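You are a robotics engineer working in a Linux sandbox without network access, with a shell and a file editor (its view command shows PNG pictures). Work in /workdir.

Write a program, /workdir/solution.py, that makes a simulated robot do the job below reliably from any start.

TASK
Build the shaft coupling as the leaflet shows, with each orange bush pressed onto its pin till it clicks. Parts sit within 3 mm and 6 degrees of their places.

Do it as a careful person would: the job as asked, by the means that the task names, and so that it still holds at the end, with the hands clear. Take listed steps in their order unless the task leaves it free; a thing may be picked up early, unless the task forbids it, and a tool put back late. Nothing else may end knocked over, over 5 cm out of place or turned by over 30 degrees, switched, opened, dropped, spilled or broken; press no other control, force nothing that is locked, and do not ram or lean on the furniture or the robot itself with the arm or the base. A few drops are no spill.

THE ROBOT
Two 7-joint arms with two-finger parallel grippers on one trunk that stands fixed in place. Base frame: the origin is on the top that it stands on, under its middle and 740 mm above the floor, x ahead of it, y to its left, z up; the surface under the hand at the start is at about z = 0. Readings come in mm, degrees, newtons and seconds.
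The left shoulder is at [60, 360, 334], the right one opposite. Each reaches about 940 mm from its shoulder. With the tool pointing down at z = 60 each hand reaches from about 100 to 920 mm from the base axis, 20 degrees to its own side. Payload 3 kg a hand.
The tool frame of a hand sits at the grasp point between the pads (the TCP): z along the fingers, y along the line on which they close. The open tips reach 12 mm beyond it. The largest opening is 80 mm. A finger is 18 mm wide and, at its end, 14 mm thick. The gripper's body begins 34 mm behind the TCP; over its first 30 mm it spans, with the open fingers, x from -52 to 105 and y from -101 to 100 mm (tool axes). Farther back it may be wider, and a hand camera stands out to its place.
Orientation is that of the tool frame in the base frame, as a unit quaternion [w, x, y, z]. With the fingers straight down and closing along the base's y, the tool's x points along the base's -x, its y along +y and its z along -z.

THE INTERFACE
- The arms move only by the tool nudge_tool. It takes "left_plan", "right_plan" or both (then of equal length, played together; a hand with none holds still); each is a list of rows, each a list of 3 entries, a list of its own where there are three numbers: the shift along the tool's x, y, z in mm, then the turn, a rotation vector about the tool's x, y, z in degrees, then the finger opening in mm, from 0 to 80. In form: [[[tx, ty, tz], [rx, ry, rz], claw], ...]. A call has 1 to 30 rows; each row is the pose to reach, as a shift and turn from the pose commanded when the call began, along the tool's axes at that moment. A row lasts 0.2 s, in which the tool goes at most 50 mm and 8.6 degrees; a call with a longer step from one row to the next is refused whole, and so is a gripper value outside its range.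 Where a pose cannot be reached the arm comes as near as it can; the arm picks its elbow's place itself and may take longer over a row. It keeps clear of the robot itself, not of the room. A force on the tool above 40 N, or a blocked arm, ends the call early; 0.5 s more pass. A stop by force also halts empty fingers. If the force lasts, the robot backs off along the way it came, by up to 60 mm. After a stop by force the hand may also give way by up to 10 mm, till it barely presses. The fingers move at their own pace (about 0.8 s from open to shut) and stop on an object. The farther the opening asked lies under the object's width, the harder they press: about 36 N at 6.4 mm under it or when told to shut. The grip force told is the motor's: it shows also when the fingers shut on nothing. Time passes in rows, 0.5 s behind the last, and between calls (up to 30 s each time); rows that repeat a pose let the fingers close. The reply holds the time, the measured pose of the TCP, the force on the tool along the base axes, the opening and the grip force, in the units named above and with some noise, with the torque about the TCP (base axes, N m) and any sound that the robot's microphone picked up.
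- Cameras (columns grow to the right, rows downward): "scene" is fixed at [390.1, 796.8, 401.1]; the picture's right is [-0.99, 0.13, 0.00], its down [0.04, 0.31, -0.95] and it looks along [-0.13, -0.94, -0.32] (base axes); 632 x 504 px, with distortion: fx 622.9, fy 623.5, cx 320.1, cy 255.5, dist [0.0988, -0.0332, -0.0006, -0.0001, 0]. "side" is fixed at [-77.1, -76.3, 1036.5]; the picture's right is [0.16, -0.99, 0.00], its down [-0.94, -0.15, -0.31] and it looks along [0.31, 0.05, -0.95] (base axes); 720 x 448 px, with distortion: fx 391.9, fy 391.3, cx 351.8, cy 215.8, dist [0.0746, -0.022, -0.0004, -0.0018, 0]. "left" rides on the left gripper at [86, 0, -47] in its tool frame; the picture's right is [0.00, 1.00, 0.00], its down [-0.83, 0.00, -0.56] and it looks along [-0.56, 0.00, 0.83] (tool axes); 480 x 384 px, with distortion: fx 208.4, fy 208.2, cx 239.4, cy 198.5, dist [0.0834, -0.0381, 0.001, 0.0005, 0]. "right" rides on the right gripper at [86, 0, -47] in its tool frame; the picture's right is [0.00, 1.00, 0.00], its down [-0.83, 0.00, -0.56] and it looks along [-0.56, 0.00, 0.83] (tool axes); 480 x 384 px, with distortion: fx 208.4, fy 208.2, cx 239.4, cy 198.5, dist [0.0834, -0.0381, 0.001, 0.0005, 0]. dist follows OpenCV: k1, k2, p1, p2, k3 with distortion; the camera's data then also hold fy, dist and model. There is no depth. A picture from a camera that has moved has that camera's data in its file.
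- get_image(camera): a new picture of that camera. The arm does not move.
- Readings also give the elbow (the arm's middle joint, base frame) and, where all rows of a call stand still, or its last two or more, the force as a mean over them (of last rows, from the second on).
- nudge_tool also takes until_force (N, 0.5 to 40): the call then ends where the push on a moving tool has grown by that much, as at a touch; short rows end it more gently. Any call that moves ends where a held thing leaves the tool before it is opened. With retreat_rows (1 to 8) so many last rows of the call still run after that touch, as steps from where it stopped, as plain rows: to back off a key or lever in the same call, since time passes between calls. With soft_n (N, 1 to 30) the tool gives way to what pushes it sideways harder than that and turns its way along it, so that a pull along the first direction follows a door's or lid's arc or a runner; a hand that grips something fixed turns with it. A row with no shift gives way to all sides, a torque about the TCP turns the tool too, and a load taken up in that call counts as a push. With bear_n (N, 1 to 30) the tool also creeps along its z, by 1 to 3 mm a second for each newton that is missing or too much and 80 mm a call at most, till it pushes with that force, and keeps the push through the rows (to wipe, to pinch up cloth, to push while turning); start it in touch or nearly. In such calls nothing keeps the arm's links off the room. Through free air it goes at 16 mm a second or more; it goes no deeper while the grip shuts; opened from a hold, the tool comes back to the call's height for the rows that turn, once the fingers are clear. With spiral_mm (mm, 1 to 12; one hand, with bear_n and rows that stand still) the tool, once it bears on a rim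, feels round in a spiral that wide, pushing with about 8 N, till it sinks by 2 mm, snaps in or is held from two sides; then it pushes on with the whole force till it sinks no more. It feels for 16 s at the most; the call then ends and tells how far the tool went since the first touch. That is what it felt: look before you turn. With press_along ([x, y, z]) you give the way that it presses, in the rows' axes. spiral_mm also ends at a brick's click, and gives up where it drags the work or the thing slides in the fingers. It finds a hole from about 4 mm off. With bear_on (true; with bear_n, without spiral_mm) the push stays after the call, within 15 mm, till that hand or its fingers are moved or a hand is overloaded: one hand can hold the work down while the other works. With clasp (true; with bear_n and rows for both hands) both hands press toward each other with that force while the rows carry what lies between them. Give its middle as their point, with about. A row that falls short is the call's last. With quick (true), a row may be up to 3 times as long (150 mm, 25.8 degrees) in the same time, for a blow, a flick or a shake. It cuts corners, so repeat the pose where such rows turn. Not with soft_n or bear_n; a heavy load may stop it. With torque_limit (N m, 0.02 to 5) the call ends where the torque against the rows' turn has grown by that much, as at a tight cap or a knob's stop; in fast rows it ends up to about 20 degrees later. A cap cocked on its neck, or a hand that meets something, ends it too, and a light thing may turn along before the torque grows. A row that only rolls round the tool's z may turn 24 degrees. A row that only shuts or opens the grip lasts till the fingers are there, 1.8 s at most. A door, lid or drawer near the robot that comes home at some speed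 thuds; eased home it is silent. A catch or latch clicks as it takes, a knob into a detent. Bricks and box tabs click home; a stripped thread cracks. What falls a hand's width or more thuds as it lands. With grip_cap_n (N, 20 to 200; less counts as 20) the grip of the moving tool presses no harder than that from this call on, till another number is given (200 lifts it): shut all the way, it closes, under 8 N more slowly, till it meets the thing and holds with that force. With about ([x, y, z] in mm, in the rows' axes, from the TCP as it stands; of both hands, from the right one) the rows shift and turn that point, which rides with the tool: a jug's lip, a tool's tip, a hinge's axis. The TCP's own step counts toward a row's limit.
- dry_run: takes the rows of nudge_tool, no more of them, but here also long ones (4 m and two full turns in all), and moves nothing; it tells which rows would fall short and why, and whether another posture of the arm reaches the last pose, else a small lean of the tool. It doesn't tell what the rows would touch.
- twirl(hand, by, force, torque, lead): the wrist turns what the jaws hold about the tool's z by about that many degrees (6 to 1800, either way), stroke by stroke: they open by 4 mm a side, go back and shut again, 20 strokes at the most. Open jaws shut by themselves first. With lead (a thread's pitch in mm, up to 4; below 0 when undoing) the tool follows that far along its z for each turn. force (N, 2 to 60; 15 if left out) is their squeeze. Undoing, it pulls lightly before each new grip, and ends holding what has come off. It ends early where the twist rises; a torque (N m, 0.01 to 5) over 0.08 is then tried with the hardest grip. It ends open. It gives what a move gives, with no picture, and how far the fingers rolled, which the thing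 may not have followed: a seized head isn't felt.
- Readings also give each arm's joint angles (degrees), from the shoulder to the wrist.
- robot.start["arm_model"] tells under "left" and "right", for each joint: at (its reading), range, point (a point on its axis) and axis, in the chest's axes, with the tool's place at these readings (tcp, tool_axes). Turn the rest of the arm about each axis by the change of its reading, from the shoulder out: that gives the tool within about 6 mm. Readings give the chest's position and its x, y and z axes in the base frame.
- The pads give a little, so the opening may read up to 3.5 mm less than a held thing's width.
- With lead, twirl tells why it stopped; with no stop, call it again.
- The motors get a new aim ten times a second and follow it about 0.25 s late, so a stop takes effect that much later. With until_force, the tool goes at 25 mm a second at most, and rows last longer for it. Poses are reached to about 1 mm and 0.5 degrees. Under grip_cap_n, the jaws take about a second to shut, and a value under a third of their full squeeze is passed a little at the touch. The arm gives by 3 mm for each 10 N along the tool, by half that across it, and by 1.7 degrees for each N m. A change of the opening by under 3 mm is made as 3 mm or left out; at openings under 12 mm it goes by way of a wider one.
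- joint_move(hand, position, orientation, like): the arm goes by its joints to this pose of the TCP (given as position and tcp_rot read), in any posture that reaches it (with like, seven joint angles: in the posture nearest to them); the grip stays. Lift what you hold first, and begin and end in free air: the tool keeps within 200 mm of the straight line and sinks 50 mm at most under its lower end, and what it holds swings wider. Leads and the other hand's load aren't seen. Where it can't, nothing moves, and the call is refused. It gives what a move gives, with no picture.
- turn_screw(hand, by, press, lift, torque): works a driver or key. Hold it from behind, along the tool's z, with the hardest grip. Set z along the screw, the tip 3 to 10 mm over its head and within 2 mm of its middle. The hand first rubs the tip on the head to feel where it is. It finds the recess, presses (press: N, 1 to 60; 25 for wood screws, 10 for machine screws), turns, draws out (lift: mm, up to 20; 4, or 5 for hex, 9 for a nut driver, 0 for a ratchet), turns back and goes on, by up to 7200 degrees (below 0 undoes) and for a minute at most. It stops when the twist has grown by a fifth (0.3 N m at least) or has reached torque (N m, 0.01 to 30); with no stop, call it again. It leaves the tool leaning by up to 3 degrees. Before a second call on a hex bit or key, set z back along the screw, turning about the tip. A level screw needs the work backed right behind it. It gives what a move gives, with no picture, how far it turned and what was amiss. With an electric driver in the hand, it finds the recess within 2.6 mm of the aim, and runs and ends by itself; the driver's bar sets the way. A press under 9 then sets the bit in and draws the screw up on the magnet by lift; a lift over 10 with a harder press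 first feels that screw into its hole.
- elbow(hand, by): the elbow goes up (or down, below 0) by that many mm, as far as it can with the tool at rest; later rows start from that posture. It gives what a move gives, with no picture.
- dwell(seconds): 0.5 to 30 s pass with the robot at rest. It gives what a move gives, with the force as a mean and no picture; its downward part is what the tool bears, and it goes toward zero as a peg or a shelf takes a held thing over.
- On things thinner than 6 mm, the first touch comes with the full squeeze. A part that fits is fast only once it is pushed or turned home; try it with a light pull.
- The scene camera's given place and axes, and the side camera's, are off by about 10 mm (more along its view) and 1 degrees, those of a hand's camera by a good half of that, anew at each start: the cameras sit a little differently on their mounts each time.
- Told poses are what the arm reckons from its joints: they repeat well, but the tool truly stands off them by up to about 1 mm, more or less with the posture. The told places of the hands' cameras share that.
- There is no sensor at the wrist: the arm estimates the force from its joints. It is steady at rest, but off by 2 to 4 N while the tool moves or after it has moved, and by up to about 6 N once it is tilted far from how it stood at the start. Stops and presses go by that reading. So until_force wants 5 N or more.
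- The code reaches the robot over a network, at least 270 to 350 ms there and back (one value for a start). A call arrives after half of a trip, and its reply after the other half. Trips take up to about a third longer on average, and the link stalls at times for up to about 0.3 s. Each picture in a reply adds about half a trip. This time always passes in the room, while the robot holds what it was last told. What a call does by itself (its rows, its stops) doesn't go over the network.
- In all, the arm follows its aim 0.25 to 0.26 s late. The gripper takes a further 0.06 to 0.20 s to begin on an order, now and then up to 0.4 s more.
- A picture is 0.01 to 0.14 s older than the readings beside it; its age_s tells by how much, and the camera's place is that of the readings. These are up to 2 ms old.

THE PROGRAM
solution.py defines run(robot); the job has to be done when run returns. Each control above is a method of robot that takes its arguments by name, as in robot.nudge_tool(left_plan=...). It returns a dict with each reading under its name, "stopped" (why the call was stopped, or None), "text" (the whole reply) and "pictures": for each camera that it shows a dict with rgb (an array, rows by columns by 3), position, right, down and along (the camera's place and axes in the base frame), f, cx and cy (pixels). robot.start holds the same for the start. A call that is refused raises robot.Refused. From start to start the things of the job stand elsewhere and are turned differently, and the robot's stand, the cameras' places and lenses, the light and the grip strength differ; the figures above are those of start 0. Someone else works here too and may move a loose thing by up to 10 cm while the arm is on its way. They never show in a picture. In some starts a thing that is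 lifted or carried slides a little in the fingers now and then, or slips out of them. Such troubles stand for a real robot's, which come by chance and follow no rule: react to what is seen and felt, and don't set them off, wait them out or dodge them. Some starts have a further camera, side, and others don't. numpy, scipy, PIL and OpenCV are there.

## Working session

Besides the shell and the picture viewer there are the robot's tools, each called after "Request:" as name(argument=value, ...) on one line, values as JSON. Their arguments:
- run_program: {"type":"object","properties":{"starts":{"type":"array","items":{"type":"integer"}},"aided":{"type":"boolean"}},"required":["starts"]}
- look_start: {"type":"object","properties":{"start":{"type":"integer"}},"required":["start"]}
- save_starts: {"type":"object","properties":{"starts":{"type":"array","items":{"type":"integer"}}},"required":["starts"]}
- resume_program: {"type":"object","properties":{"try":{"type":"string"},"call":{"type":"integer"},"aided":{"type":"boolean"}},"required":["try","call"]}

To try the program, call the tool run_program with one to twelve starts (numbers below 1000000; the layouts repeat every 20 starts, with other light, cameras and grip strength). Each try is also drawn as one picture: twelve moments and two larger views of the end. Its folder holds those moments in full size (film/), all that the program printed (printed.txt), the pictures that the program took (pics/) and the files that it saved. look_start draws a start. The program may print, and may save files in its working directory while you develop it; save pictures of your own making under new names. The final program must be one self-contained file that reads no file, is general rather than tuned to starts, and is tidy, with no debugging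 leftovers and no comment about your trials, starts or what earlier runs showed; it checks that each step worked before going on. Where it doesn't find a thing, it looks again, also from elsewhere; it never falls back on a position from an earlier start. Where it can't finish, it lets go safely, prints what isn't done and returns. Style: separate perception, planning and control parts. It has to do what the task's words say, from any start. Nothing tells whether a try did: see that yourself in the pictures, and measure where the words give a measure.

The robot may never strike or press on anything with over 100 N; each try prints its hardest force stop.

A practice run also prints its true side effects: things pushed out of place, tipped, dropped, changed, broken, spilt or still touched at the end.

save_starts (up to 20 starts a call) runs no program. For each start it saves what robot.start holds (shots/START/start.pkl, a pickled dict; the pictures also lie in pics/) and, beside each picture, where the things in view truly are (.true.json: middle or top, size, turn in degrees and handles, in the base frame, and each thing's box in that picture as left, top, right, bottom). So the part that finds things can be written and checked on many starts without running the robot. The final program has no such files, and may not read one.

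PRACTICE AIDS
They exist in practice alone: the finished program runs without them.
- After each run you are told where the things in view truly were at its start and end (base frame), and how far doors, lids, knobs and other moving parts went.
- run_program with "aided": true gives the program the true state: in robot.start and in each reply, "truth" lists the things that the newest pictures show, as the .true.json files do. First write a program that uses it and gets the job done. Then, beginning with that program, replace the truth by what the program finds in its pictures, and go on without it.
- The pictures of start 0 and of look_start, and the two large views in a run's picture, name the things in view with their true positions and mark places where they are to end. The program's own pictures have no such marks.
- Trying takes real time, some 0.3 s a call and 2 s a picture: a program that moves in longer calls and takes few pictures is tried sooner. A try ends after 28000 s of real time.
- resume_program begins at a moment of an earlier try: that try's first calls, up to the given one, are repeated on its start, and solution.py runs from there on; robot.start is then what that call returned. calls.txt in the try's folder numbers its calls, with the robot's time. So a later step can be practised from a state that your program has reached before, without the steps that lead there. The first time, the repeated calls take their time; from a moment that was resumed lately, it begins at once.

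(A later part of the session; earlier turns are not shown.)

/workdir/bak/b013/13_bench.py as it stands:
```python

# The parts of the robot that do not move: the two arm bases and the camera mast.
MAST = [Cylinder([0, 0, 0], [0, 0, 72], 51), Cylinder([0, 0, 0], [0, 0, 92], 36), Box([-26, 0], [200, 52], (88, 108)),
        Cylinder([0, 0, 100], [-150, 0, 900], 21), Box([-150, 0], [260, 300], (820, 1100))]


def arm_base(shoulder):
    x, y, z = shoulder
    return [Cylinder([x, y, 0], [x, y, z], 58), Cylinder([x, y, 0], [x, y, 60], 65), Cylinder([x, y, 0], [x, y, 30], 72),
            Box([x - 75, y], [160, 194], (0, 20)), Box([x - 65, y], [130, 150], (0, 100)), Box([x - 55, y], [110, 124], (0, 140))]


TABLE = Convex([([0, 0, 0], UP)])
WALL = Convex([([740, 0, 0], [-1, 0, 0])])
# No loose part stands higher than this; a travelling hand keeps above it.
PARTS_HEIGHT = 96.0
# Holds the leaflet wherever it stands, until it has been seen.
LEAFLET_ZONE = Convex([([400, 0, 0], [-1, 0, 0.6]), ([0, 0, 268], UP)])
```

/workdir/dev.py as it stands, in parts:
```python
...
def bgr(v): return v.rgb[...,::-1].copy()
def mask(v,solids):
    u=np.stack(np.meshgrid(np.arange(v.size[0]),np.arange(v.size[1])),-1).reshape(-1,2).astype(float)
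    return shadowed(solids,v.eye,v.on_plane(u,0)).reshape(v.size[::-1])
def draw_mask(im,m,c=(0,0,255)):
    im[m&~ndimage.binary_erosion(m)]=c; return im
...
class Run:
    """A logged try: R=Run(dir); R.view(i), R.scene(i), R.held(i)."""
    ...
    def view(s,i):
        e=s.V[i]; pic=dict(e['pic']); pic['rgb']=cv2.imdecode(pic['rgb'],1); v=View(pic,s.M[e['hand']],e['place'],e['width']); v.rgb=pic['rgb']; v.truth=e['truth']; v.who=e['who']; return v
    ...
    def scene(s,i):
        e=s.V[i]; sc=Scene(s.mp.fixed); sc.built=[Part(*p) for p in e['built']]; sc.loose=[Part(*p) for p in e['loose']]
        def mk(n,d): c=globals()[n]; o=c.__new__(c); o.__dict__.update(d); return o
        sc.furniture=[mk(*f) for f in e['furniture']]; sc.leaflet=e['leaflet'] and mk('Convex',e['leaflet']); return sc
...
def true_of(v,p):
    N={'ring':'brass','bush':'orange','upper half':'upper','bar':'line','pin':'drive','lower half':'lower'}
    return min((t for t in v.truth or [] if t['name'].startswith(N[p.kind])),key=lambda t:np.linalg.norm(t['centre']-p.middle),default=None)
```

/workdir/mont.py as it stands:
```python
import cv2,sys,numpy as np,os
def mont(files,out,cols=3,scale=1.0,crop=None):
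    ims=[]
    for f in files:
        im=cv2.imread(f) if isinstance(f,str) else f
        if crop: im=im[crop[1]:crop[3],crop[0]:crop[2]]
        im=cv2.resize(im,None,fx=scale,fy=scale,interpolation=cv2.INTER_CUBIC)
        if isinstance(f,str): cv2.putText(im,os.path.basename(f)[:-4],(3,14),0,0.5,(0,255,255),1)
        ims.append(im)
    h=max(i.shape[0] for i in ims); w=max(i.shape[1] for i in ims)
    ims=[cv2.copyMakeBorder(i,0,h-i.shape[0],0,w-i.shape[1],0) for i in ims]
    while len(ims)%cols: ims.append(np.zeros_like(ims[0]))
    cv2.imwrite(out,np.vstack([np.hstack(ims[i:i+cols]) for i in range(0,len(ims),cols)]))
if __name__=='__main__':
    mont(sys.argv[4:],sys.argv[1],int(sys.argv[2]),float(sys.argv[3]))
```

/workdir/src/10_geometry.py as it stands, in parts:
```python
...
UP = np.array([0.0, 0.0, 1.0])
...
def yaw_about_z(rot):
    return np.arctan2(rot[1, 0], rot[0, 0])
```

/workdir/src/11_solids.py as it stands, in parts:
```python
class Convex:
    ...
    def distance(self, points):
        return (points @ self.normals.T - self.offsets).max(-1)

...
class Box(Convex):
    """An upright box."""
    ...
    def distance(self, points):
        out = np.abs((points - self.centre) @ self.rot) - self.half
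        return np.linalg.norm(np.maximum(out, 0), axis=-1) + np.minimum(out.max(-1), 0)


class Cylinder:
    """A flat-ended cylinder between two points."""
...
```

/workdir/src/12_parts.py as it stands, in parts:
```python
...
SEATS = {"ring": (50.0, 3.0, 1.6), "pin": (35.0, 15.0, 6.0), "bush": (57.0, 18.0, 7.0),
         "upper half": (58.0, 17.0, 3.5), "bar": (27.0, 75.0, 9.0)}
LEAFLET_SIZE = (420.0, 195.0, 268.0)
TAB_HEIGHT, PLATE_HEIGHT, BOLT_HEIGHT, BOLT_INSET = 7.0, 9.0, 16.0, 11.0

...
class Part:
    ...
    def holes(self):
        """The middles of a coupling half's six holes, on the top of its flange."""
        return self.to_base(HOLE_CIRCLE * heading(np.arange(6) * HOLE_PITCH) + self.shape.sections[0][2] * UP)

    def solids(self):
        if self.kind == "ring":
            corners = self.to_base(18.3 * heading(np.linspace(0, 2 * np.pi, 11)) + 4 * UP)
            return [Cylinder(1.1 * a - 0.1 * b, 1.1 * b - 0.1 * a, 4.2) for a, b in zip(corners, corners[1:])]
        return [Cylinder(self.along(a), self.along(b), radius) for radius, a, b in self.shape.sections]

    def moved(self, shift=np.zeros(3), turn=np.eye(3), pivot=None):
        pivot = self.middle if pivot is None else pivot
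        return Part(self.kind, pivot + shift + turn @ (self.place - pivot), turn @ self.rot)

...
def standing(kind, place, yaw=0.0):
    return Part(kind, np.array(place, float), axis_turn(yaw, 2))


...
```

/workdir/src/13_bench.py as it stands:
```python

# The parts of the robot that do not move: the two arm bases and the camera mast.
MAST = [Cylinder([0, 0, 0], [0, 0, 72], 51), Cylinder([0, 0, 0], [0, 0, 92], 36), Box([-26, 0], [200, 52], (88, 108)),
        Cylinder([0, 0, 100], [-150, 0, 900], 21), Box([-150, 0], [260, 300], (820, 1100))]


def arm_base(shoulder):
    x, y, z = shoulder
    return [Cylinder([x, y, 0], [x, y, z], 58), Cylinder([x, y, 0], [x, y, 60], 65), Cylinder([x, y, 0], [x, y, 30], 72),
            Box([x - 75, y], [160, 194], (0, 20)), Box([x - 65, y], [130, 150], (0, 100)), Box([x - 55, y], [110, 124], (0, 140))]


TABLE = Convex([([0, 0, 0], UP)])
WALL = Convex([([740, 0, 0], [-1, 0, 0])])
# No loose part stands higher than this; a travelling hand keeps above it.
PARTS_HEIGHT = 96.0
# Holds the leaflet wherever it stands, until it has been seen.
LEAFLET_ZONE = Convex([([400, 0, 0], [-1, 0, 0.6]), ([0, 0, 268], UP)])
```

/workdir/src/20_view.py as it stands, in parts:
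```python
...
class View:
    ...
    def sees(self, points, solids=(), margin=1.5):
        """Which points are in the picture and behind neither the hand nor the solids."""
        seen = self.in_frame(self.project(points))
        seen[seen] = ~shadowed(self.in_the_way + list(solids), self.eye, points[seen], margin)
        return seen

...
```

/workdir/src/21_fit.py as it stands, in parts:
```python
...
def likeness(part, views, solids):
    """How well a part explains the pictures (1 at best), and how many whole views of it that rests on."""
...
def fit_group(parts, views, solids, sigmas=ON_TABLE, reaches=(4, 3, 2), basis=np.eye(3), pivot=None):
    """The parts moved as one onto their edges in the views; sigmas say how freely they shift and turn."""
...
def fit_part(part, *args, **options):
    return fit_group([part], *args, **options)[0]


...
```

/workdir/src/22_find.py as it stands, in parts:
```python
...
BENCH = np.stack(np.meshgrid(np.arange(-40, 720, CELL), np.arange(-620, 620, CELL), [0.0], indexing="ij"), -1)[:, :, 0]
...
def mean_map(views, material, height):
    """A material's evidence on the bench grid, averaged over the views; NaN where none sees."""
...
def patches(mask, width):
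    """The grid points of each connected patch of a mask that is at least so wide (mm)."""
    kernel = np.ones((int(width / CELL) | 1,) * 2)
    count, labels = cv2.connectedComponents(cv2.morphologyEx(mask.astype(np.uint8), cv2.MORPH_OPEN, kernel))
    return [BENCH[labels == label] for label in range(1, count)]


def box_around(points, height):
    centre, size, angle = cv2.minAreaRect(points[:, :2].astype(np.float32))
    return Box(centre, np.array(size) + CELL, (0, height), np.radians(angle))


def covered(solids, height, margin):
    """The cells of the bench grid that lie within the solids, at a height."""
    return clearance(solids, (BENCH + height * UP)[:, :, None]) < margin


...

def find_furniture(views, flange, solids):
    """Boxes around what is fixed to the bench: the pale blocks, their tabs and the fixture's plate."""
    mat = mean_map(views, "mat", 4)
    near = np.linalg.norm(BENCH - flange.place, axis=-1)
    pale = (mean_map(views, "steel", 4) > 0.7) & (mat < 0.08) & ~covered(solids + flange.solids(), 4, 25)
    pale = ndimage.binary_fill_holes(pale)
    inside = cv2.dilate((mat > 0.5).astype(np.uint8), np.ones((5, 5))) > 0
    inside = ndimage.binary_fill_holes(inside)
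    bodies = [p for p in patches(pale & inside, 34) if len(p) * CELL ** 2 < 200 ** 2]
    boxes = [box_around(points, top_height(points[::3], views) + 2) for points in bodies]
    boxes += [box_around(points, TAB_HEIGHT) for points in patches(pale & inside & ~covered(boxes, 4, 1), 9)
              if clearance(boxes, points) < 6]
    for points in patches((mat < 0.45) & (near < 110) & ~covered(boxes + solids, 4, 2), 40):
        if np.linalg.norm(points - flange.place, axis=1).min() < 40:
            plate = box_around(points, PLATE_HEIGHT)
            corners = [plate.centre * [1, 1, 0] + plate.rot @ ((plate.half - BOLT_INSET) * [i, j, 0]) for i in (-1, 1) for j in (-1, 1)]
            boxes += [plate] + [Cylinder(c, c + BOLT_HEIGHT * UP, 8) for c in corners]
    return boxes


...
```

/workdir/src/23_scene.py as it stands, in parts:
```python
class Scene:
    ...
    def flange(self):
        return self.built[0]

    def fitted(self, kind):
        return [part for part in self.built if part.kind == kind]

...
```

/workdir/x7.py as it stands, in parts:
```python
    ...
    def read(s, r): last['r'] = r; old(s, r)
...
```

Request:
run_program(starts=[21,25,29], aided=true)

```text
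start 21: the program ran to its end; ended at 1078 s after 623 calls; force stops 0; side effects: none; picture: runs/016_start21/film.png
truly, at the start (base frame, mm): brass distance ring middle [489.0, -12.0, 4.0], turned -47.0 degrees; drive pin middle [432.0, -18.0, 20.0], turned -9.0 degrees; drive pin middle [442.0, 161.0, 20.0], turned 118.0 degrees; drive pin middle [441.0, 77.0, 20.0], turned -122.0 degrees; drive pin middle [582.0, 373.0, 20.0], turned -63.0 degrees; drive pin middle [511.0, 146.0, 20.0], turned -176.0 degrees; drive pin middle [405.0, 271.0, 20.0], turned 82.0 degrees; upper coupling half middle [442.0, -311.0, 22.0], turned -144.0 degrees; line-up bar middle [361.0, 166.0, 47.0], turned 19.0 degrees; orange bush middle [360.0, -176.0, 9.0], turned -102.0 degrees; orange bush middle [235.0, 153.0, 9.0], turned 47.0 degrees; orange bush middle [242.0, -84.0, 9.0], turned 55.0 degrees; orange bush middle [136.0, 41.0, 9.0], turned -52.0 degrees; orange bush middle [217.0, 27.0, 9.0], turned 122.0 degrees; orange bush middle [283.0, -78.0, 9.0], turned -111.0 degrees; leaflet middle [646.0, 96.0, 133.0], turned -89.0 degrees
truly, at the end (base frame, mm): brass distance ring middle [330.0, 61.0, 54.0], turned 33.0 degrees; drive pin middle [432.0, -18.0, 20.0], turned -9.0 degrees; drive pin middle [359.0, 81.0, 55.0], turned -18.0 degrees; drive pin middle [441.0, 77.0, 20.0], turned -122.0 degrees; drive pin middle [582.0, 373.0, 20.0], turned -63.0 degrees; drive pin middle [511.0, 146.0, 20.0], turned -176.0 degrees; drive pin middle [405.0, 271.0, 20.0], turned 82.0 degrees; upper coupling half middle [442.0, -311.0, 22.0], turned -144.0 degrees; line-up bar middle [361.0, 166.0, 47.0], turned 19.0 degrees; orange bush middle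 [360.0, -176.0, 9.0], turned -102.0 degrees; orange bush middle [235.0, 153.0, 9.0], turned 47.0 degrees; orange bush middle [242.0, -84.0, 9.0], turned 55.0 degrees; orange bush middle [136.0, 41.0, 9.0], turned -52.0 degrees; orange bush middle [359.0, 81.0, 66.0], turned 166.0 degrees; orange bush middle [283.0, -78.0, 9.0], turned -111.0 degrees; lower coupling half middle [331.0, 60.0, 31.0], turned -84.0 degrees
truly, parts that move: brown box lid flap turns from 90 (shut) to 0 (open) degrees: 0 at the start, 0 to 0 on the way, 0 at the end

start 25: the program ran to its end; ended at 427 s after 151 calls; force stops 0; side effects: none; picture: runs/016_start25/film.png
truly, at the start (base frame, mm): brass distance ring middle [342.0, 407.0, 4.0], turned -78.0 degrees; drive pin middle [429.0, 133.0, 20.0], turned -20.0 degrees; drive pin middle [336.0, 406.0, 20.0], turned 172.0 degrees; drive pin middle [339.0, -122.0, 20.0], turned 150.0 degrees; drive pin middle [229.0, 125.0, 20.0], turned 81.0 degrees; drive pin middle [431.0, 375.0, 20.0], turned 8.0 degrees; drive pin middle [472.0, 197.0, 20.0], turned -164.0 degrees; upper coupling half middle [361.0, -314.0, 22.0], turned 154.0 degrees; line-up bar middle [558.0, 324.0, 47.0], turned -131.0 degrees; orange bush middle [434.0, -63.0, 9.0], turned 137.0 degrees; orange bush middle [238.0, -93.0, 9.0], turned 93.0 degrees; orange bush middle [341.0, -75.0, 9.0], turned 122.0 degrees; orange bush middle [244.0, -348.0, 9.0], turned -53.0 degrees; orange bush middle [427.0, 93.0, 9.0], turned 101.0 degrees; orange bush middle [203.0, -36.0, 9.0], turned -69.0 degrees; leaflet middle [618.0, -22.0, 133.0], turned -85.0 degrees
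truly, at the end (base frame, mm): brass distance ring middle [330.0, 10.0, 54.0], turned 86.0 degrees; drive pin middle [429.0, 133.0, 20.0], turned -20.0 degrees; drive pin middle [337.0, 406.0, 20.0], turned 168.0 degrees; drive pin middle [303.0, -127.0, 9.0], turned 112.0 degrees; drive pin middle [229.0, 125.0, 20.0], turned 81.0 degrees; drive pin middle [431.0, 375.0, 20.0], turned 8.0 degrees; drive pin middle [472.0, 197.0, 20.0], turned -164.0 degrees; upper coupling half middle [362.0, -315.0, 22.0], turned 154.0 degrees; line-up bar middle [558.0, 324.0, 47.0], turned -131.0 degrees; orange bush middle [434.0, -63.0, 9.0], turned 137.0 degrees; orange bush middle [238.0, -93.0, 9.0], turned 93.0 degrees; orange bush middle [341.0, -75.0, 9.0], turned 122.0 degrees; orange bush middle [244.0, -348.0, 9.0], turned -53.0 degrees; orange bush middle [427.0, 93.0, 9.0], turned 101.0 degrees; orange bush middle [203.0, -36.0, 9.0], turned -69.0 degrees; lower coupling half middle [330.0, 10.0, 31.0], turned -90.0 degrees

start 29: the program ran to its end; ended at 336 s after 114 calls; force stops 0; side effects: none; picture: runs/016_start29/film.png
truly, at the start (base frame, mm): brass distance ring middle [245.0, 105.0, 4.0], turned 118.0 degrees; drive pin middle [212.0, 52.0, 20.0], turned 100.0 degrees; drive pin middle [364.0, 207.0, 20.0], turned 87.0 degrees; drive pin middle [355.0, 80.0, 20.0], turned -104.0 degrees; drive pin middle [482.0, 124.0, 20.0], turned -140.0 degrees; drive pin middle [481.0, 254.0, 20.0], turned 74.0 degrees; drive pin middle [473.0, 180.0, 20.0], turned -7.0 degrees; upper coupling half middle [180.0, -75.0, 22.0], turned 75.0 degrees; line-up bar middle [145.0, 29.0, 47.0], turned -55.0 degrees; orange bush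 middle [325.0, -166.0, 9.0], turned -78.0 degrees; orange bush middle [228.0, -280.0, 9.0], turned -122.0 degrees; orange bush middle [438.0, -316.0, 9.0], turned -39.0 degrees; orange bush middle [400.0, -120.0, 9.0], turned 80.0 degrees; orange bush middle [376.0, -189.0, 9.0], turned -18.0 degrees; orange bush middle [462.0, 2.0, 9.0], turned 62.0 degrees; leaflet middle [644.0, -103.0, 133.0], turned -87.0 degrees
truly, at the end (base frame, mm): brass distance ring middle [245.0, 105.0, 4.0], turned 118.0 degrees; drive pin middle [212.0, 52.0, 20.0], turned 100.0 degrees; drive pin middle [364.0, 207.0, 20.0], turned 87.0 degrees; drive pin middle [355.0, 80.0, 20.0], turned -104.0 degrees; drive pin middle [482.0, 124.0, 20.0], turned -140.0 degrees; drive pin middle [481.0, 254.0, 20.0], turned 74.0 degrees; drive pin middle [473.0, 180.0, 20.0], turned -7.0 degrees; upper coupling half middle [180.0, -75.0, 22.0], turned 75.0 degrees; line-up bar middle [145.0, 29.0, 47.0], turned -55.0 degrees; orange bush middle [325.0, -166.0, 9.0], turned -78.0 degrees; orange bush middle [228.0, -280.0, 9.0], turned -122.0 degrees; orange bush middle [438.0, -316.0, 9.0], turned -39.0 degrees; orange bush middle [400.0, -120.0, 9.0], turned 80.0 degrees; orange bush middle [376.0, -189.0, 9.0], turned -18.0 degrees; orange bush middle [462.0, 2.0, 9.0], turned 62.0 degrees; lower coupling half middle [330.0, -40.0, 31.0], turned -90.0 degrees
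```

```bash
cd /workdir; cat runs/016_start21/log.txt | cut -c1-190; for s in 25 29; do grep -v "^ \|^$" runs/016_start$s/log.txt | cut -c1-150; grep -A1 "line.*in \(advance\|take\|trials\)" runs/016_start$s/log.txt | cut -c1-150; done
```

```text
spot [ 250. -270.    0.] 136.09997792516344
pitch -40 z 14.7 finger 15.0 model 2.9 [-1.4  1.2 -1.4]
pitch -46 z 14.7 finger 14.8 model 9.4 [ 0.1  1.6 -0.9]
pitch -52 z 13.9 finger 14.5 model 15.6 [-2.   0.2 -1.4]
pitch -58 z 19.3 finger 14.0 model 22.2 [-1.9 -0.4 -2.7]
pitch -64 z 26.8 finger 13.3 model 29.1 [0.2 1.9 1.3]
pitch 20 z 14.4 finger 14.4 model -0.0 [-0.4  0.9  0.4]
pitch 26 z 14.5 finger 14.7 model 10.7 [-2.9  1.8 -0.2]
pitch 32 z 15.0 finger 14.9 model 21.5 [-3.   1.9  0.3]
pitch 38 z 18.8 finger 15.0 model 31.7 [-2.6  0.2 -0.2]
pin tilt -0.04900700866217712
pin F9 s1.5 miss r-0.4 t-0.4  | ok h 3.4 defl r-0.3 t-0.4 F [ 1.9  0.7 -1.7] turn -0.3 heldz 37.4
pin F9 s1.5 miss r 0.8 t-0.2  | ok h 2.6 defl r0.1 t-0.1 F [1.8 0.2 1.6] turn -0.2 heldz 37.4
pin F9 s1.5 miss r-1.2 t-0.3  | STOP h 13.1 defl r0.7 t-0.2 F [-0.6  0.8  2.5] | ok h 3.1 defl r-0.0 t-0.1 F [0.1 1.5 1.2] turn -0.1 heldz 37.4
pin F9 s1.5 miss r-0.2 t 0.5  | ok h 2.9 defl r0.2 t-0.3 F [ 1.9 -0.2  0.9] turn 0.4 heldz 37.4
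pin F9 s1.5 miss r-0.1 t-0.8  | ok h 3.2 defl r-0.1 t0.1 F [-0.4 -1.1  0.3] turn -0.2 heldz 37.4
pin F9 s1.5 miss r 1.2 t-0.6  | ok h 3.4 defl r-0.5 t-0.4 F [-0.9  0.2  0.6] turn -0.5 heldz 37.4
pin F9 s1.5 miss r-1.8 t-0.3  | ok h 3.1 defl r0.3 t-0.2 F [-1.3  1.3 -0.2] turn -0.2 heldz 37.4
pin F9 s1.5 miss r-0.2 t 1.5  | STOP h 12.8 defl r-0.1 t-0.7 F [-1.5 -2.3  1.7] | ok h 3.6 defl r-0.2 t-0.4 F [-1.9 -1.5  2.5] turn 0.8 heldz 37.4
pin F9 s1.5 miss r-0.1 t-1.3  | ok h 3.5 defl r-0.1 t-0.5 F [-1.3 -2.7 -0.3] turn -1.5 heldz 37.4
pin F9 s1.5 miss r-0.3 t 0.1  | ok h 3.2 defl r0.3 t-0.1 F [-0.7  0.6  0.8] turn 0.1 heldz 37.4
pin F14 s1.5 miss r-0.4 t-0.5  | ok h 3.9 defl r-0.4 t-0.5 F [1.2 1.6 1.9] turn -0.2 heldz 37.4
pin F14 s1.5 miss r 0.8 t-0.4  | ok h 3.2 defl r-0.3 t-0.2 F [ 1.1 -1.3  0.2] turn -0.2 heldz 37.4
pin F14 s1.5 miss r-0.7 t 0.0  | ok h 3.3 defl r-0.1 t0.1 F [ 0.9 -0.3  1.6] turn -0.0 heldz 37.4
pin F14 s1.5 miss r-0.0 t 1.0  | ok h 3.3 defl r0.1 t0.3 F [-1.4  1.8 -1.1] turn 0.6 heldz 37.4
pin F14 s1.5 miss r-0.3 t-1.0  | ok h 3.2 defl r-0.1 t0.1 F [-1.2 -0.9  1.4] turn -0.5 heldz 37.4
pin F14 s1.5 miss r 2.0 t-0.3  | ok h 3.1 defl r-0.3 t-0.2 F [-0.2 -0.2  3.6] turn -0.0 heldz 37.4
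pin F14 s1.5 miss r-1.1 t-0.3  | ok h 3.5 defl r0.5 t-0.3 F [-0.2 -0.5 -0.7] turn -0.1 heldz 37.4
pin F14 s1.5 miss r 0.4 t 1.3  | ok h 2.9 defl r0.7 t0.0 F [ 2.  -0.5  2.2] turn 1.1 heldz 37.4
pin F14 s1.5 miss r 0.2 t-1.5  | ok h 3.4 defl r0.3 t-0.5 F [ 0.3  0.  -1. ] turn -1.4 heldz 37.4
pin F14 s1.5 miss r 0.3 t 0.1  | ok h 2.9 defl r0.2 t-0.3 F [-0.7 -0.7  1.6] turn -0.1 heldz 37.4
pin F14 s3.0 miss r-0.3 t-0.0  | ok h 3.6 defl r0.2 t-0.0 F [0.5 1.8 0.5] turn -0.1 heldz 37.4
pin F14 s3.0 miss r 1.0 t-0.3  | ok h 3.4 defl r-0.0 t-0.1 F [-0.8  0.4 -0.9] turn -0.3 heldz 37.4
pin F14 s3.0 miss r-0.7 t-0.1  | ok h 3.8 defl r0.4 t-0.1 F [-2.3  0.4  1.2] turn 0.1 heldz 37.4
pin F14 s3.0 miss r 0.5 t 0.2  | ok h 3.7 defl r0.1 t0.1 F [-0.5  1.9 -1.9] turn 0.4 heldz 37.4
pin F14 s3.0 miss r 0.2 t-1.1  | ok h 3.4 defl r0.1 t0.1 F [1.7 0.1 3. ] turn -0.5 heldz 37.4
pin F14 s3.0 miss r 2.1 t-0.5  | ok h 2.9 defl r0.0 t0.1 F [-1.1 -0.9  2.5] turn 0.0 heldz 37.4
pin F14 s3.0 miss r-1.3 t-0.1  | ok h 2.8 defl r0.4 t-0.3 F [-0.8  2.5  0.3] turn -0.2 heldz 37.4
pin F14 s3.0 miss r 0.6 t 1.6  | ok h 3.5 defl r0.6 t-0.6 F [ 0.7 -1.2  0.7] turn 0.5 heldz 37.4
pin F14 s3.0 miss r 0.0 t-1.4  | ok h 3.5 defl r0.2 t-0.1 F [1.6 0.8 0.8] turn -1.2 heldz 37.4
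pin F14 s3.0 miss r-0.0 t 0.3  | ok h 3.3 defl r0.4 t0.2 F [ 0.9 -2.6 -1.4] turn -0.0 heldz 37.4
bush tilt 0.11617810551873427
bush F7 s0.8 miss r 0.2 t 0.2  | ok h 6.3 defl r0.6 t0.0 F [ 2.1 -0.3  1.6] turn 0.0 heldz 17.1
bush F7 s0.8 miss r 0.4 t-0.1  | ok h 6.2 defl r0.5 t0.0 F [-0.6 -2.5  1.3] turn 0.1 heldz 17.1
bush F7 s0.8 miss r-0.1 t 0.7  | STOP h 17.0 defl r0.8 t-0.2 F [-0.7 -0.2  0. ] | STOP h 17.1 defl r0.5 t-0.2 F [-0.5 -0.2 -1.1] turn 0.1 heldz 17.1
bush F7 s0.8 miss r 0.6 t 1.5  | STOP h 16.8 defl r0.5 t-0.2 F [2.2 1.8 3. ] | ok h 6.4 defl r0.3 t0.3 F [1.6 0.9 0.3] turn 0.4 heldz 17.1
bush F7 s0.8 miss r-0.1 t-0.1  | STOP h 16.3 defl r0.5 t0.0 F [-0.3 -2.6  0. ] | STOP h 16.2 defl r0.6 t-0.3 F [ 1.5 -3.   0. ] turn -0.3 heldz 17.1
bush F7 s0.8 miss r 2.1 t 0.5  | ok h 6.0 defl r0.1 t0.4 F [ 0.7 -0.4  0.4] turn 0.3 heldz 17.1
bush F7 s0.8 miss r-1.5 t 0.5  | STOP h 17.6 defl r0.4 t-0.1 F [-2.6  0.1 -0.6] | STOP h 17.5 defl r0.7 t-0.4 F [-1.8  0.4 -0.6] turn -0.0 heldz 17.1
bush F7 s0.8 miss r 0.6 t 1.9  | STOP h 16.3 defl r0.4 t-0.3 F [2.  0.  1.3] | ok h 6.4 defl r0.3 t0.1 F [-0.3  1.   1.6] turn 0.9 heldz 17.1
bush F7 s0.8 miss r 0.4 t-1.7  | STOP h 16.8 defl r0.3 t0.0 F [-0.8 -2.7 -0.1] | STOP h 16.6 defl r0.2 t0.0 F [-1.  -1.7 -0.2] turn -0.5 heldz 17.1
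bush F7 s0.8 miss r 0.1 t 0.2  | ok h 6.2 defl r0.6 t0.0 F [-0.3 -0.7  1.5] turn -0.1 heldz 17.1
bush F11 s1.5 miss r 0.2 t 0.1  | ok h 6.0 defl r0.4 t-0.1 F [-0.7  1.5  2. ] turn 0.1 heldz 17.1
bush F11 s1.5 miss r 1.0 t 0.6  | ok h 6.3 defl r-0.0 t0.1 F [0.  1.1 1.3] turn 0.3 heldz 17.1
bush F11 s1.5 miss r-0.9 t 0.3  | STOP h 16.0 defl r0.8 t-0.1 F [0.3 1.4 2.1] | ok h 5.6 defl r0.6 t0.3 F [-0.2 -1.2  2. ] turn 0.4 heldz 17.1
bush F11 s1.5 miss r-0.0 t 1.1  | ok h 6.0 defl r0.4 t0.1 F [0.1 0.9 1.6] turn 0.6 heldz 17.1
bush F11 s1.5 miss r-0.2 t-0.3  | STOP h 15.6 defl r0.5 t0.1 F [ 0.4  1.  -0.8] | ok h 5.9 defl r0.4 t-0.1 F [ 0.2  1.  -0.2] turn -0.2 heldz 17.1
bush F11 s1.5 miss r 2.2 t 0.4  | ok h 6.3 defl r0.0 t0.4 F [-0.8  0.9  3.2] turn 0.4 heldz 17.1
bush F11 s1.5 miss r-0.8 t 0.6  | STOP h 16.6 defl r0.9 t-0.4 F [-1.   0.2 -0.2] | ok h 10.0 defl r0.6 t-0.3 F [-3.1  3.3 13.2] turn 0.6 heldz 17.1
bush F11 s1.5 miss r 0.8 t 2.2  | STOP h 17.9 defl r1.0 t0.5 F [-2.6 -1.5  0.4] | ok h 6.8 defl r0.5 t-0.2 F [-1.6 -1.7  4.2] turn 2.5 heldz 17.1
bush F11 s1.5 miss r 0.3 t-1.5  | STOP h 16.8 defl r0.2 t-0.0 F [ 0.5 -1.1  2.9] | ok h 5.7 defl r0.4 t0.5 F [ 2.2 -1.4  1. ] turn -0.3 heldz 17.1
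bush F11 s1.5 miss r 0.3 t 0.4  | ok h 6.7 defl r0.6 t0.2 F [-0.8 -1.1  1.2] turn 0.2 heldz 17.1
bush F11 s3.0 miss r 0.6 t 0.5  | ok h 5.4 defl r0.7 t0.2 F [-0.8  0.3  1.4] turn -0.1 heldz 17.1
bush F11 s3.0 miss r 0.7 t 0.7  | ok h 6.4 defl r0.3 t0.0 F [ 0.3 -0.8  1.5] turn 0.0 heldz 17.1
bush F11 s3.0 miss r-0.4 t 0.3  | STOP h 15.6 defl r1.0 t-0.3 F [ 2.3 -1.4 -0.1] | ok h 8.0 defl r0.4 t0.0 F [ 0.5 -1.6  7.9] turn 0.1 heldz 17.1
bush F11 s3.0 miss r 0.3 t 0.8  | ok h 6.1 defl r0.7 t0.3 F [ 1.  -1.2 -2.3] turn 0.8 heldz 17.1
bush F11 s3.0 miss r 0.0 t 0.2  | ok h 6.0 defl r0.8 t0.6 F [-0.7 -1.8  1. ] turn -0.2 heldz 17.1
bush F11 s3.0 miss r 1.9 t 0.6  | ok h 6.6 defl r0.2 t0.2 F [-0.9  0.9  2.5] turn 0.3 heldz 17.1
bush F11 s3.0 miss r-1.0 t 0.6  | STOP h 16.9 defl r0.8 t0.2 F [ 0.1  1.  -0.1] | STOP h 11.9 defl r0.5 t0.1 F [-0.1  0.7 -0.3] turn -0.2 heldz 17.1
bush F11 s3.0 miss r 0.8 t 1.1  | STOP h 17.5 defl r0.8 t-0.4 F [1.4 0.1 1.8] | STOP h 17.5 defl r1.1 t-0.4 F [0.3 0.8 1. ] turn 0.0 heldz 17.1
bush F11 s3.0 miss r 0.6 t-1.7  | STOP h 17.2 defl r0.6 t-0.0 F [ 0.  -0.7  0.1] | STOP h 16.9 defl r0.6 t-0.7 F [ 0.8 -0.5 -0.4] turn 0.2 heldz 17.1
bush F11 s3.0 miss r 0.4 t-0.4  | STOP h 16.3 defl r0.1 t-0.2 F [-0.7 -0.8  0.9] | STOP h 15.8 defl r-0.1 t-0.2 F [-1.2  0.  -0.9] turn -0.0 heldz 17.1
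spot [ 220. -220.    0.] 117.14925993190045
pitch -40 z 14.9 finger 15.0 model 3.0 [0.4 1.5 1.3]
pitch -46 z 14.7 finger 14.8 model 9.5 [0.3 2.1 1.6]
pitch -52 z 14.3 finger 14.5 model 16.1 [-0.5 -0.6  1.5]
pitch -58 z 19.7 finger 14.0 model 22.3 [-0.9  0.5  0.8]
pitch -64 z 27.0 finger 13.3 model 29.0 [-0.4 -1.   1. ]
pitch 20 z 14.4 finger 14.4 model -0.0 [-1.7  0.4  1.4]
pitch 26 z 14.8 finger 14.7 model 10.1 [-0.9  0.7  1.1]
pitch 32 z 19.3 finger 14.9 model 20.1 [-1.1  0.8  0.9]
pitch 38 z 19.8 finger 15.0 model 32.2 [1.2 1.3 0.9]
Traceback (most recent call last):
<run_path>.Slip: a pin slipped out of the hand
  File "solution.py", line 1933, in trials
    part, ch = job.choose(kind); H.take(part, ch, False); arm = rig.arm
--
  File "solution.py", line 1735, in take
    self.rig.rise()
spot [ 330. -280.    0.] 90.902916850322
pitch -40 z 15.5 finger 15.0 model 2.9 [1.7 0.3 2.4]
pitch -46 z 15.4 finger 14.8 model 9.5 [4.6 1.4 4.3]
pitch -52 z 15.1 finger 14.5 model 16.1 [0.8 0.3 2.7]
pitch -58 z 20.5 finger 14.0 model 22.3 [1.6 0.3 4. ]
pitch -64 z 27.6 finger 13.3 model 29.0 [ 0.5 -1.1  2.3]
pitch 20 z 14.4 finger 14.4 model -0.1 [1.5 0.8 2.1]
pitch 26 z 14.9 finger 14.7 model 10.6 [ 2.1 -0.6  1.1]
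pitch 32 z 14.8 finger 14.9 model 21.5 [0.9 2.2 1.4]
pitch 38 z 19.3 finger 15.0 model 31.8 [ 0.9 -0.1  1.7]
Traceback (most recent call last):
<run_path>.Setback: the bench has changed near a ring
  File "solution.py", line 1867, in advance
    self.handler.take(part, choices, self.wary)
--
  File "solution.py", line 1712, in take
    raise Setback(f"the bench has changed near a {part.kind}")
```

```bash
cd /workdir && cat > t19.py <<'E'
exec(open('dev.py').read())
res={}
for name in ('012_start21','013_start23','013_start24','013_start25','013_start38'):
    R=Run(name); n=0
    for i,e in enumerate(R.V):
        if not e['who'].startswith(('confirm','look_around')) or not e['built'] or len(e['built'])<2: continue
        sc=R.scene(i)
        if np.hypot(*(e['place']-sc.flange.place)[:2])>170: continue
        n+=1
        if n>45: break
        v=R.view(i)
        if not v.sees(sc.flange.holes()).all(): continue
        level=[p.moved(-sc.flange.place[2]*UP) for p in sc.built]
        sc.built=fit_group(level,[v],sc.solids(*sc.built),(3,3,.5,1e-6,1e-6,.1),(6,4,3,2))
        kind='pin' if len(sc.fitted('pin'))<6 else 'bush' if len(sc.fitted('bush'))<6 else None
        if not kind: continue
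        for h in sc.flange.holes():
            own=[p for p in sc.fitted(kind) if np.hypot(*(p.place-h)[:2])<10]
            seat=standing(kind,[*h[:2],SEATS[kind][0]+sc.flange.place[2]]); S=sc.solids(*own)
            f=fit_part(seat,[v],S,(1.,1.,1e-4,1e-6,1e-6,.03),(2,2)); s,w=likeness(f,[v],S); t=true_of(v,seat)
            occ=t is not None and np.linalg.norm(t['centre']-seat.middle)<8
            if w>0: res.setdefault((kind,e['who'][:7],occ),[]).append((s,w))
for k in sorted(res):
    a=np.array(res[k]); print(k,len(a),'score',np.percentile(a[:,0],[0,5,25,50,75,95,100]),'w',np.percentile(a[:,1],[0,50,100]))
E
python t19.py
```

```text
('bush', 'confirm', np.False_) 27 score [-0.1  -0.06 -0.    0.    0.    0.    0.  ] w [0.45 0.82 1.  ]
('bush', 'confirm', np.True_) 27 score [0.88 0.94 0.99 1.   1.   1.   1.  ] w [0.53 0.79 1.  ]
('pin', 'confirm', np.False_) 74 score [-0.17 -0.03  0.06  0.1   0.16  0.26  0.31] w [0.34 0.56 1.  ]
('pin', 'confirm', np.True_) 88 score [0.69 0.82 0.91 0.99 1.   1.   1.  ] w [0.45 0.57 0.74]
('pin', 'look_ar', np.False_) 147 score [-0.05  0.02  0.06  0.12  0.16  0.22  0.35] w [0.29 0.56 0.77]
('pin', 'look_ar', np.True_) 147 score [0.69 0.85 0.95 1.   1.   1.   1.  ] w [0.38 0.56 1.  ]
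```

```bash
cd /workdir
python - <<'E'
import re
def sub(f,a,b,n=1):
    s=open(f).read(); assert a in s,(f,a); open(f,'w').write(s.replace(a,b,n))
sub('src/13_bench.py','''TABLE = Convex''','''def keep_out(shoulder):
    """The zone round an arm's base that the robot does not let a hand enter."""
    x, y, _ = shoulder
    return [Cylinder([x, y, 42], [x, y, 140], 104.5), Cylinder([x, y, 0], [x, y, 42], 80)]


TABLE = Convex''')
sub('src/12_parts.py','''TAB_HEIGHT, PLATE_HEIGHT, BOLT_HEIGHT, BOLT_INSET = 7.0, 9.0, 16.0, 11.0''','''PLATE_SIZE = (130.0, 110.0)
TAB_HEIGHT, PLATE_HEIGHT, BOLT_HEIGHT, BOLT_INSET = 7.0, 8.0, 16.0, 11.0''')
sub('src/22_find.py','''    for points in patches((mat < 0.45) & (near < 110) & ~covered(boxes + solids, 4, 2), 40):
        if np.linalg.norm(points - flange.place, axis=1).min() < 40:
            plate = box_around(points, PLATE_HEIGHT)
            corners = [plate.centre * [1, 1, 0] + plate.rot @ ((plate.half - BOLT_INSET) * [i, j, 0]) for i in (-1, 1) for j in (-1, 1)]
            boxes += [plate] + [Cylinder(c, c + BOLT_HEIGHT * UP, 8) for c in corners]
    return boxes
''','''    return boxes + find_plate(views, flange)
''')
sub('src/22_find.py','''    near = np.linalg.norm(BENCH - flange.place, axis=-1)
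''','')
sub('src/22_find.py','''def find_furniture(''','''def find_plate(views, flange):
    """The fixture's plate and its bolts, turned so that they cover the least of what shows as mat."""
    near = np.linalg.norm(BENCH - flange.place, axis=-1) < np.hypot(*PLATE_SIZE) / 2
    points, mat = BENCH[near] + UP, np.nan_to_num(mean_map(views, "mat", PLATE_HEIGHT)[near])
    plate = min((Box(flange.place, PLATE_SIZE, (0, PLATE_HEIGHT), yaw) for yaw in np.radians(np.arange(180))),
                key=lambda box: mat[box.distance(points) < 0].mean())
    corners = [flange.place + plate.rot @ ((plate.half - BOLT_INSET) * [i, j, 0]) for i in (-1, 1) for j in (-1, 1)]
    return [plate] + [Cylinder(corner, corner + BOLT_HEIGHT * UP, 8) for corner in corners]


def find_furniture(''')
E
cat > t20.py <<'E'
exec(open('dev.py').read())
ims=[]
for name in ('012_start21','013_start23','013_start24','013_start25','013_start38'):
    R=Run(name); k=[i for i,e in enumerate(R.V) if e['who'].startswith(('survey','calibrate'))]; V=[R.view(i) for i in k if R.V[i]['who'].startswith('survey')]
    sc=R.scene(k[-1]+1); t0=time.time(); F=find_furniture(V,sc.flange,sc.robot_solids+[sc.leaflet]); 
    print(name,time.time()-t0,[(np.round(2*b.half).astype(int).tolist(),round(np.degrees(yaw_about_z(b.rot)))) for b in F if isinstance(b,Box)])
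    v=R.view(k[-4]); im=bgr(v)
    for s in F: draw_mask(im,mask(v,[s]))
    ims.append(im)
mont(ims,'v/a.png',3)
E
python t20.py
```

```text
012_start21 1.938802719116211 [([134, 82, 18], 90), ([44, 42, 30], 90), ([20, 22, 7], 90), ([20, 24, 7], 90), ([22, 24, 7], 90), ([20, 22, 7], 90), ([130, 110, 8], 90)]
013_start23 1.5399870872497559 [([132, 86, 18], 90), ([44, 42, 30], 90), ([22, 26, 7], 90), ([22, 26, 7], 90), ([22, 24, 7], 90), ([22, 26, 7], 90), ([130, 110, 8], 90)]
013_start24 1.6576652526855469 [([132, 84, 18], 90), ([42, 42, 30], 90), ([22, 26, 7], 90), ([20, 24, 7], 90), ([22, 24, 7], 90), ([22, 24, 7], 90), ([130, 110, 8], 89)]
013_start25 1.5409860610961914 [([134, 84, 16], 90), ([42, 44, 30], 90), ([20, 26, 7], 90), ([20, 24, 7], 90), ([22, 24, 7], 90), ([24, 26, 7], 90), ([130, 110, 8], 90)]
013_start38 1.602710247039795 [([134, 84, 16], 90), ([40, 40, 30], 90), ([18, 26, 7], 90), ([22, 24, 7], 90), ([22, 26, 7], 90), ([26, 26, 7], 90), ([130, 110, 8], 90)]
```

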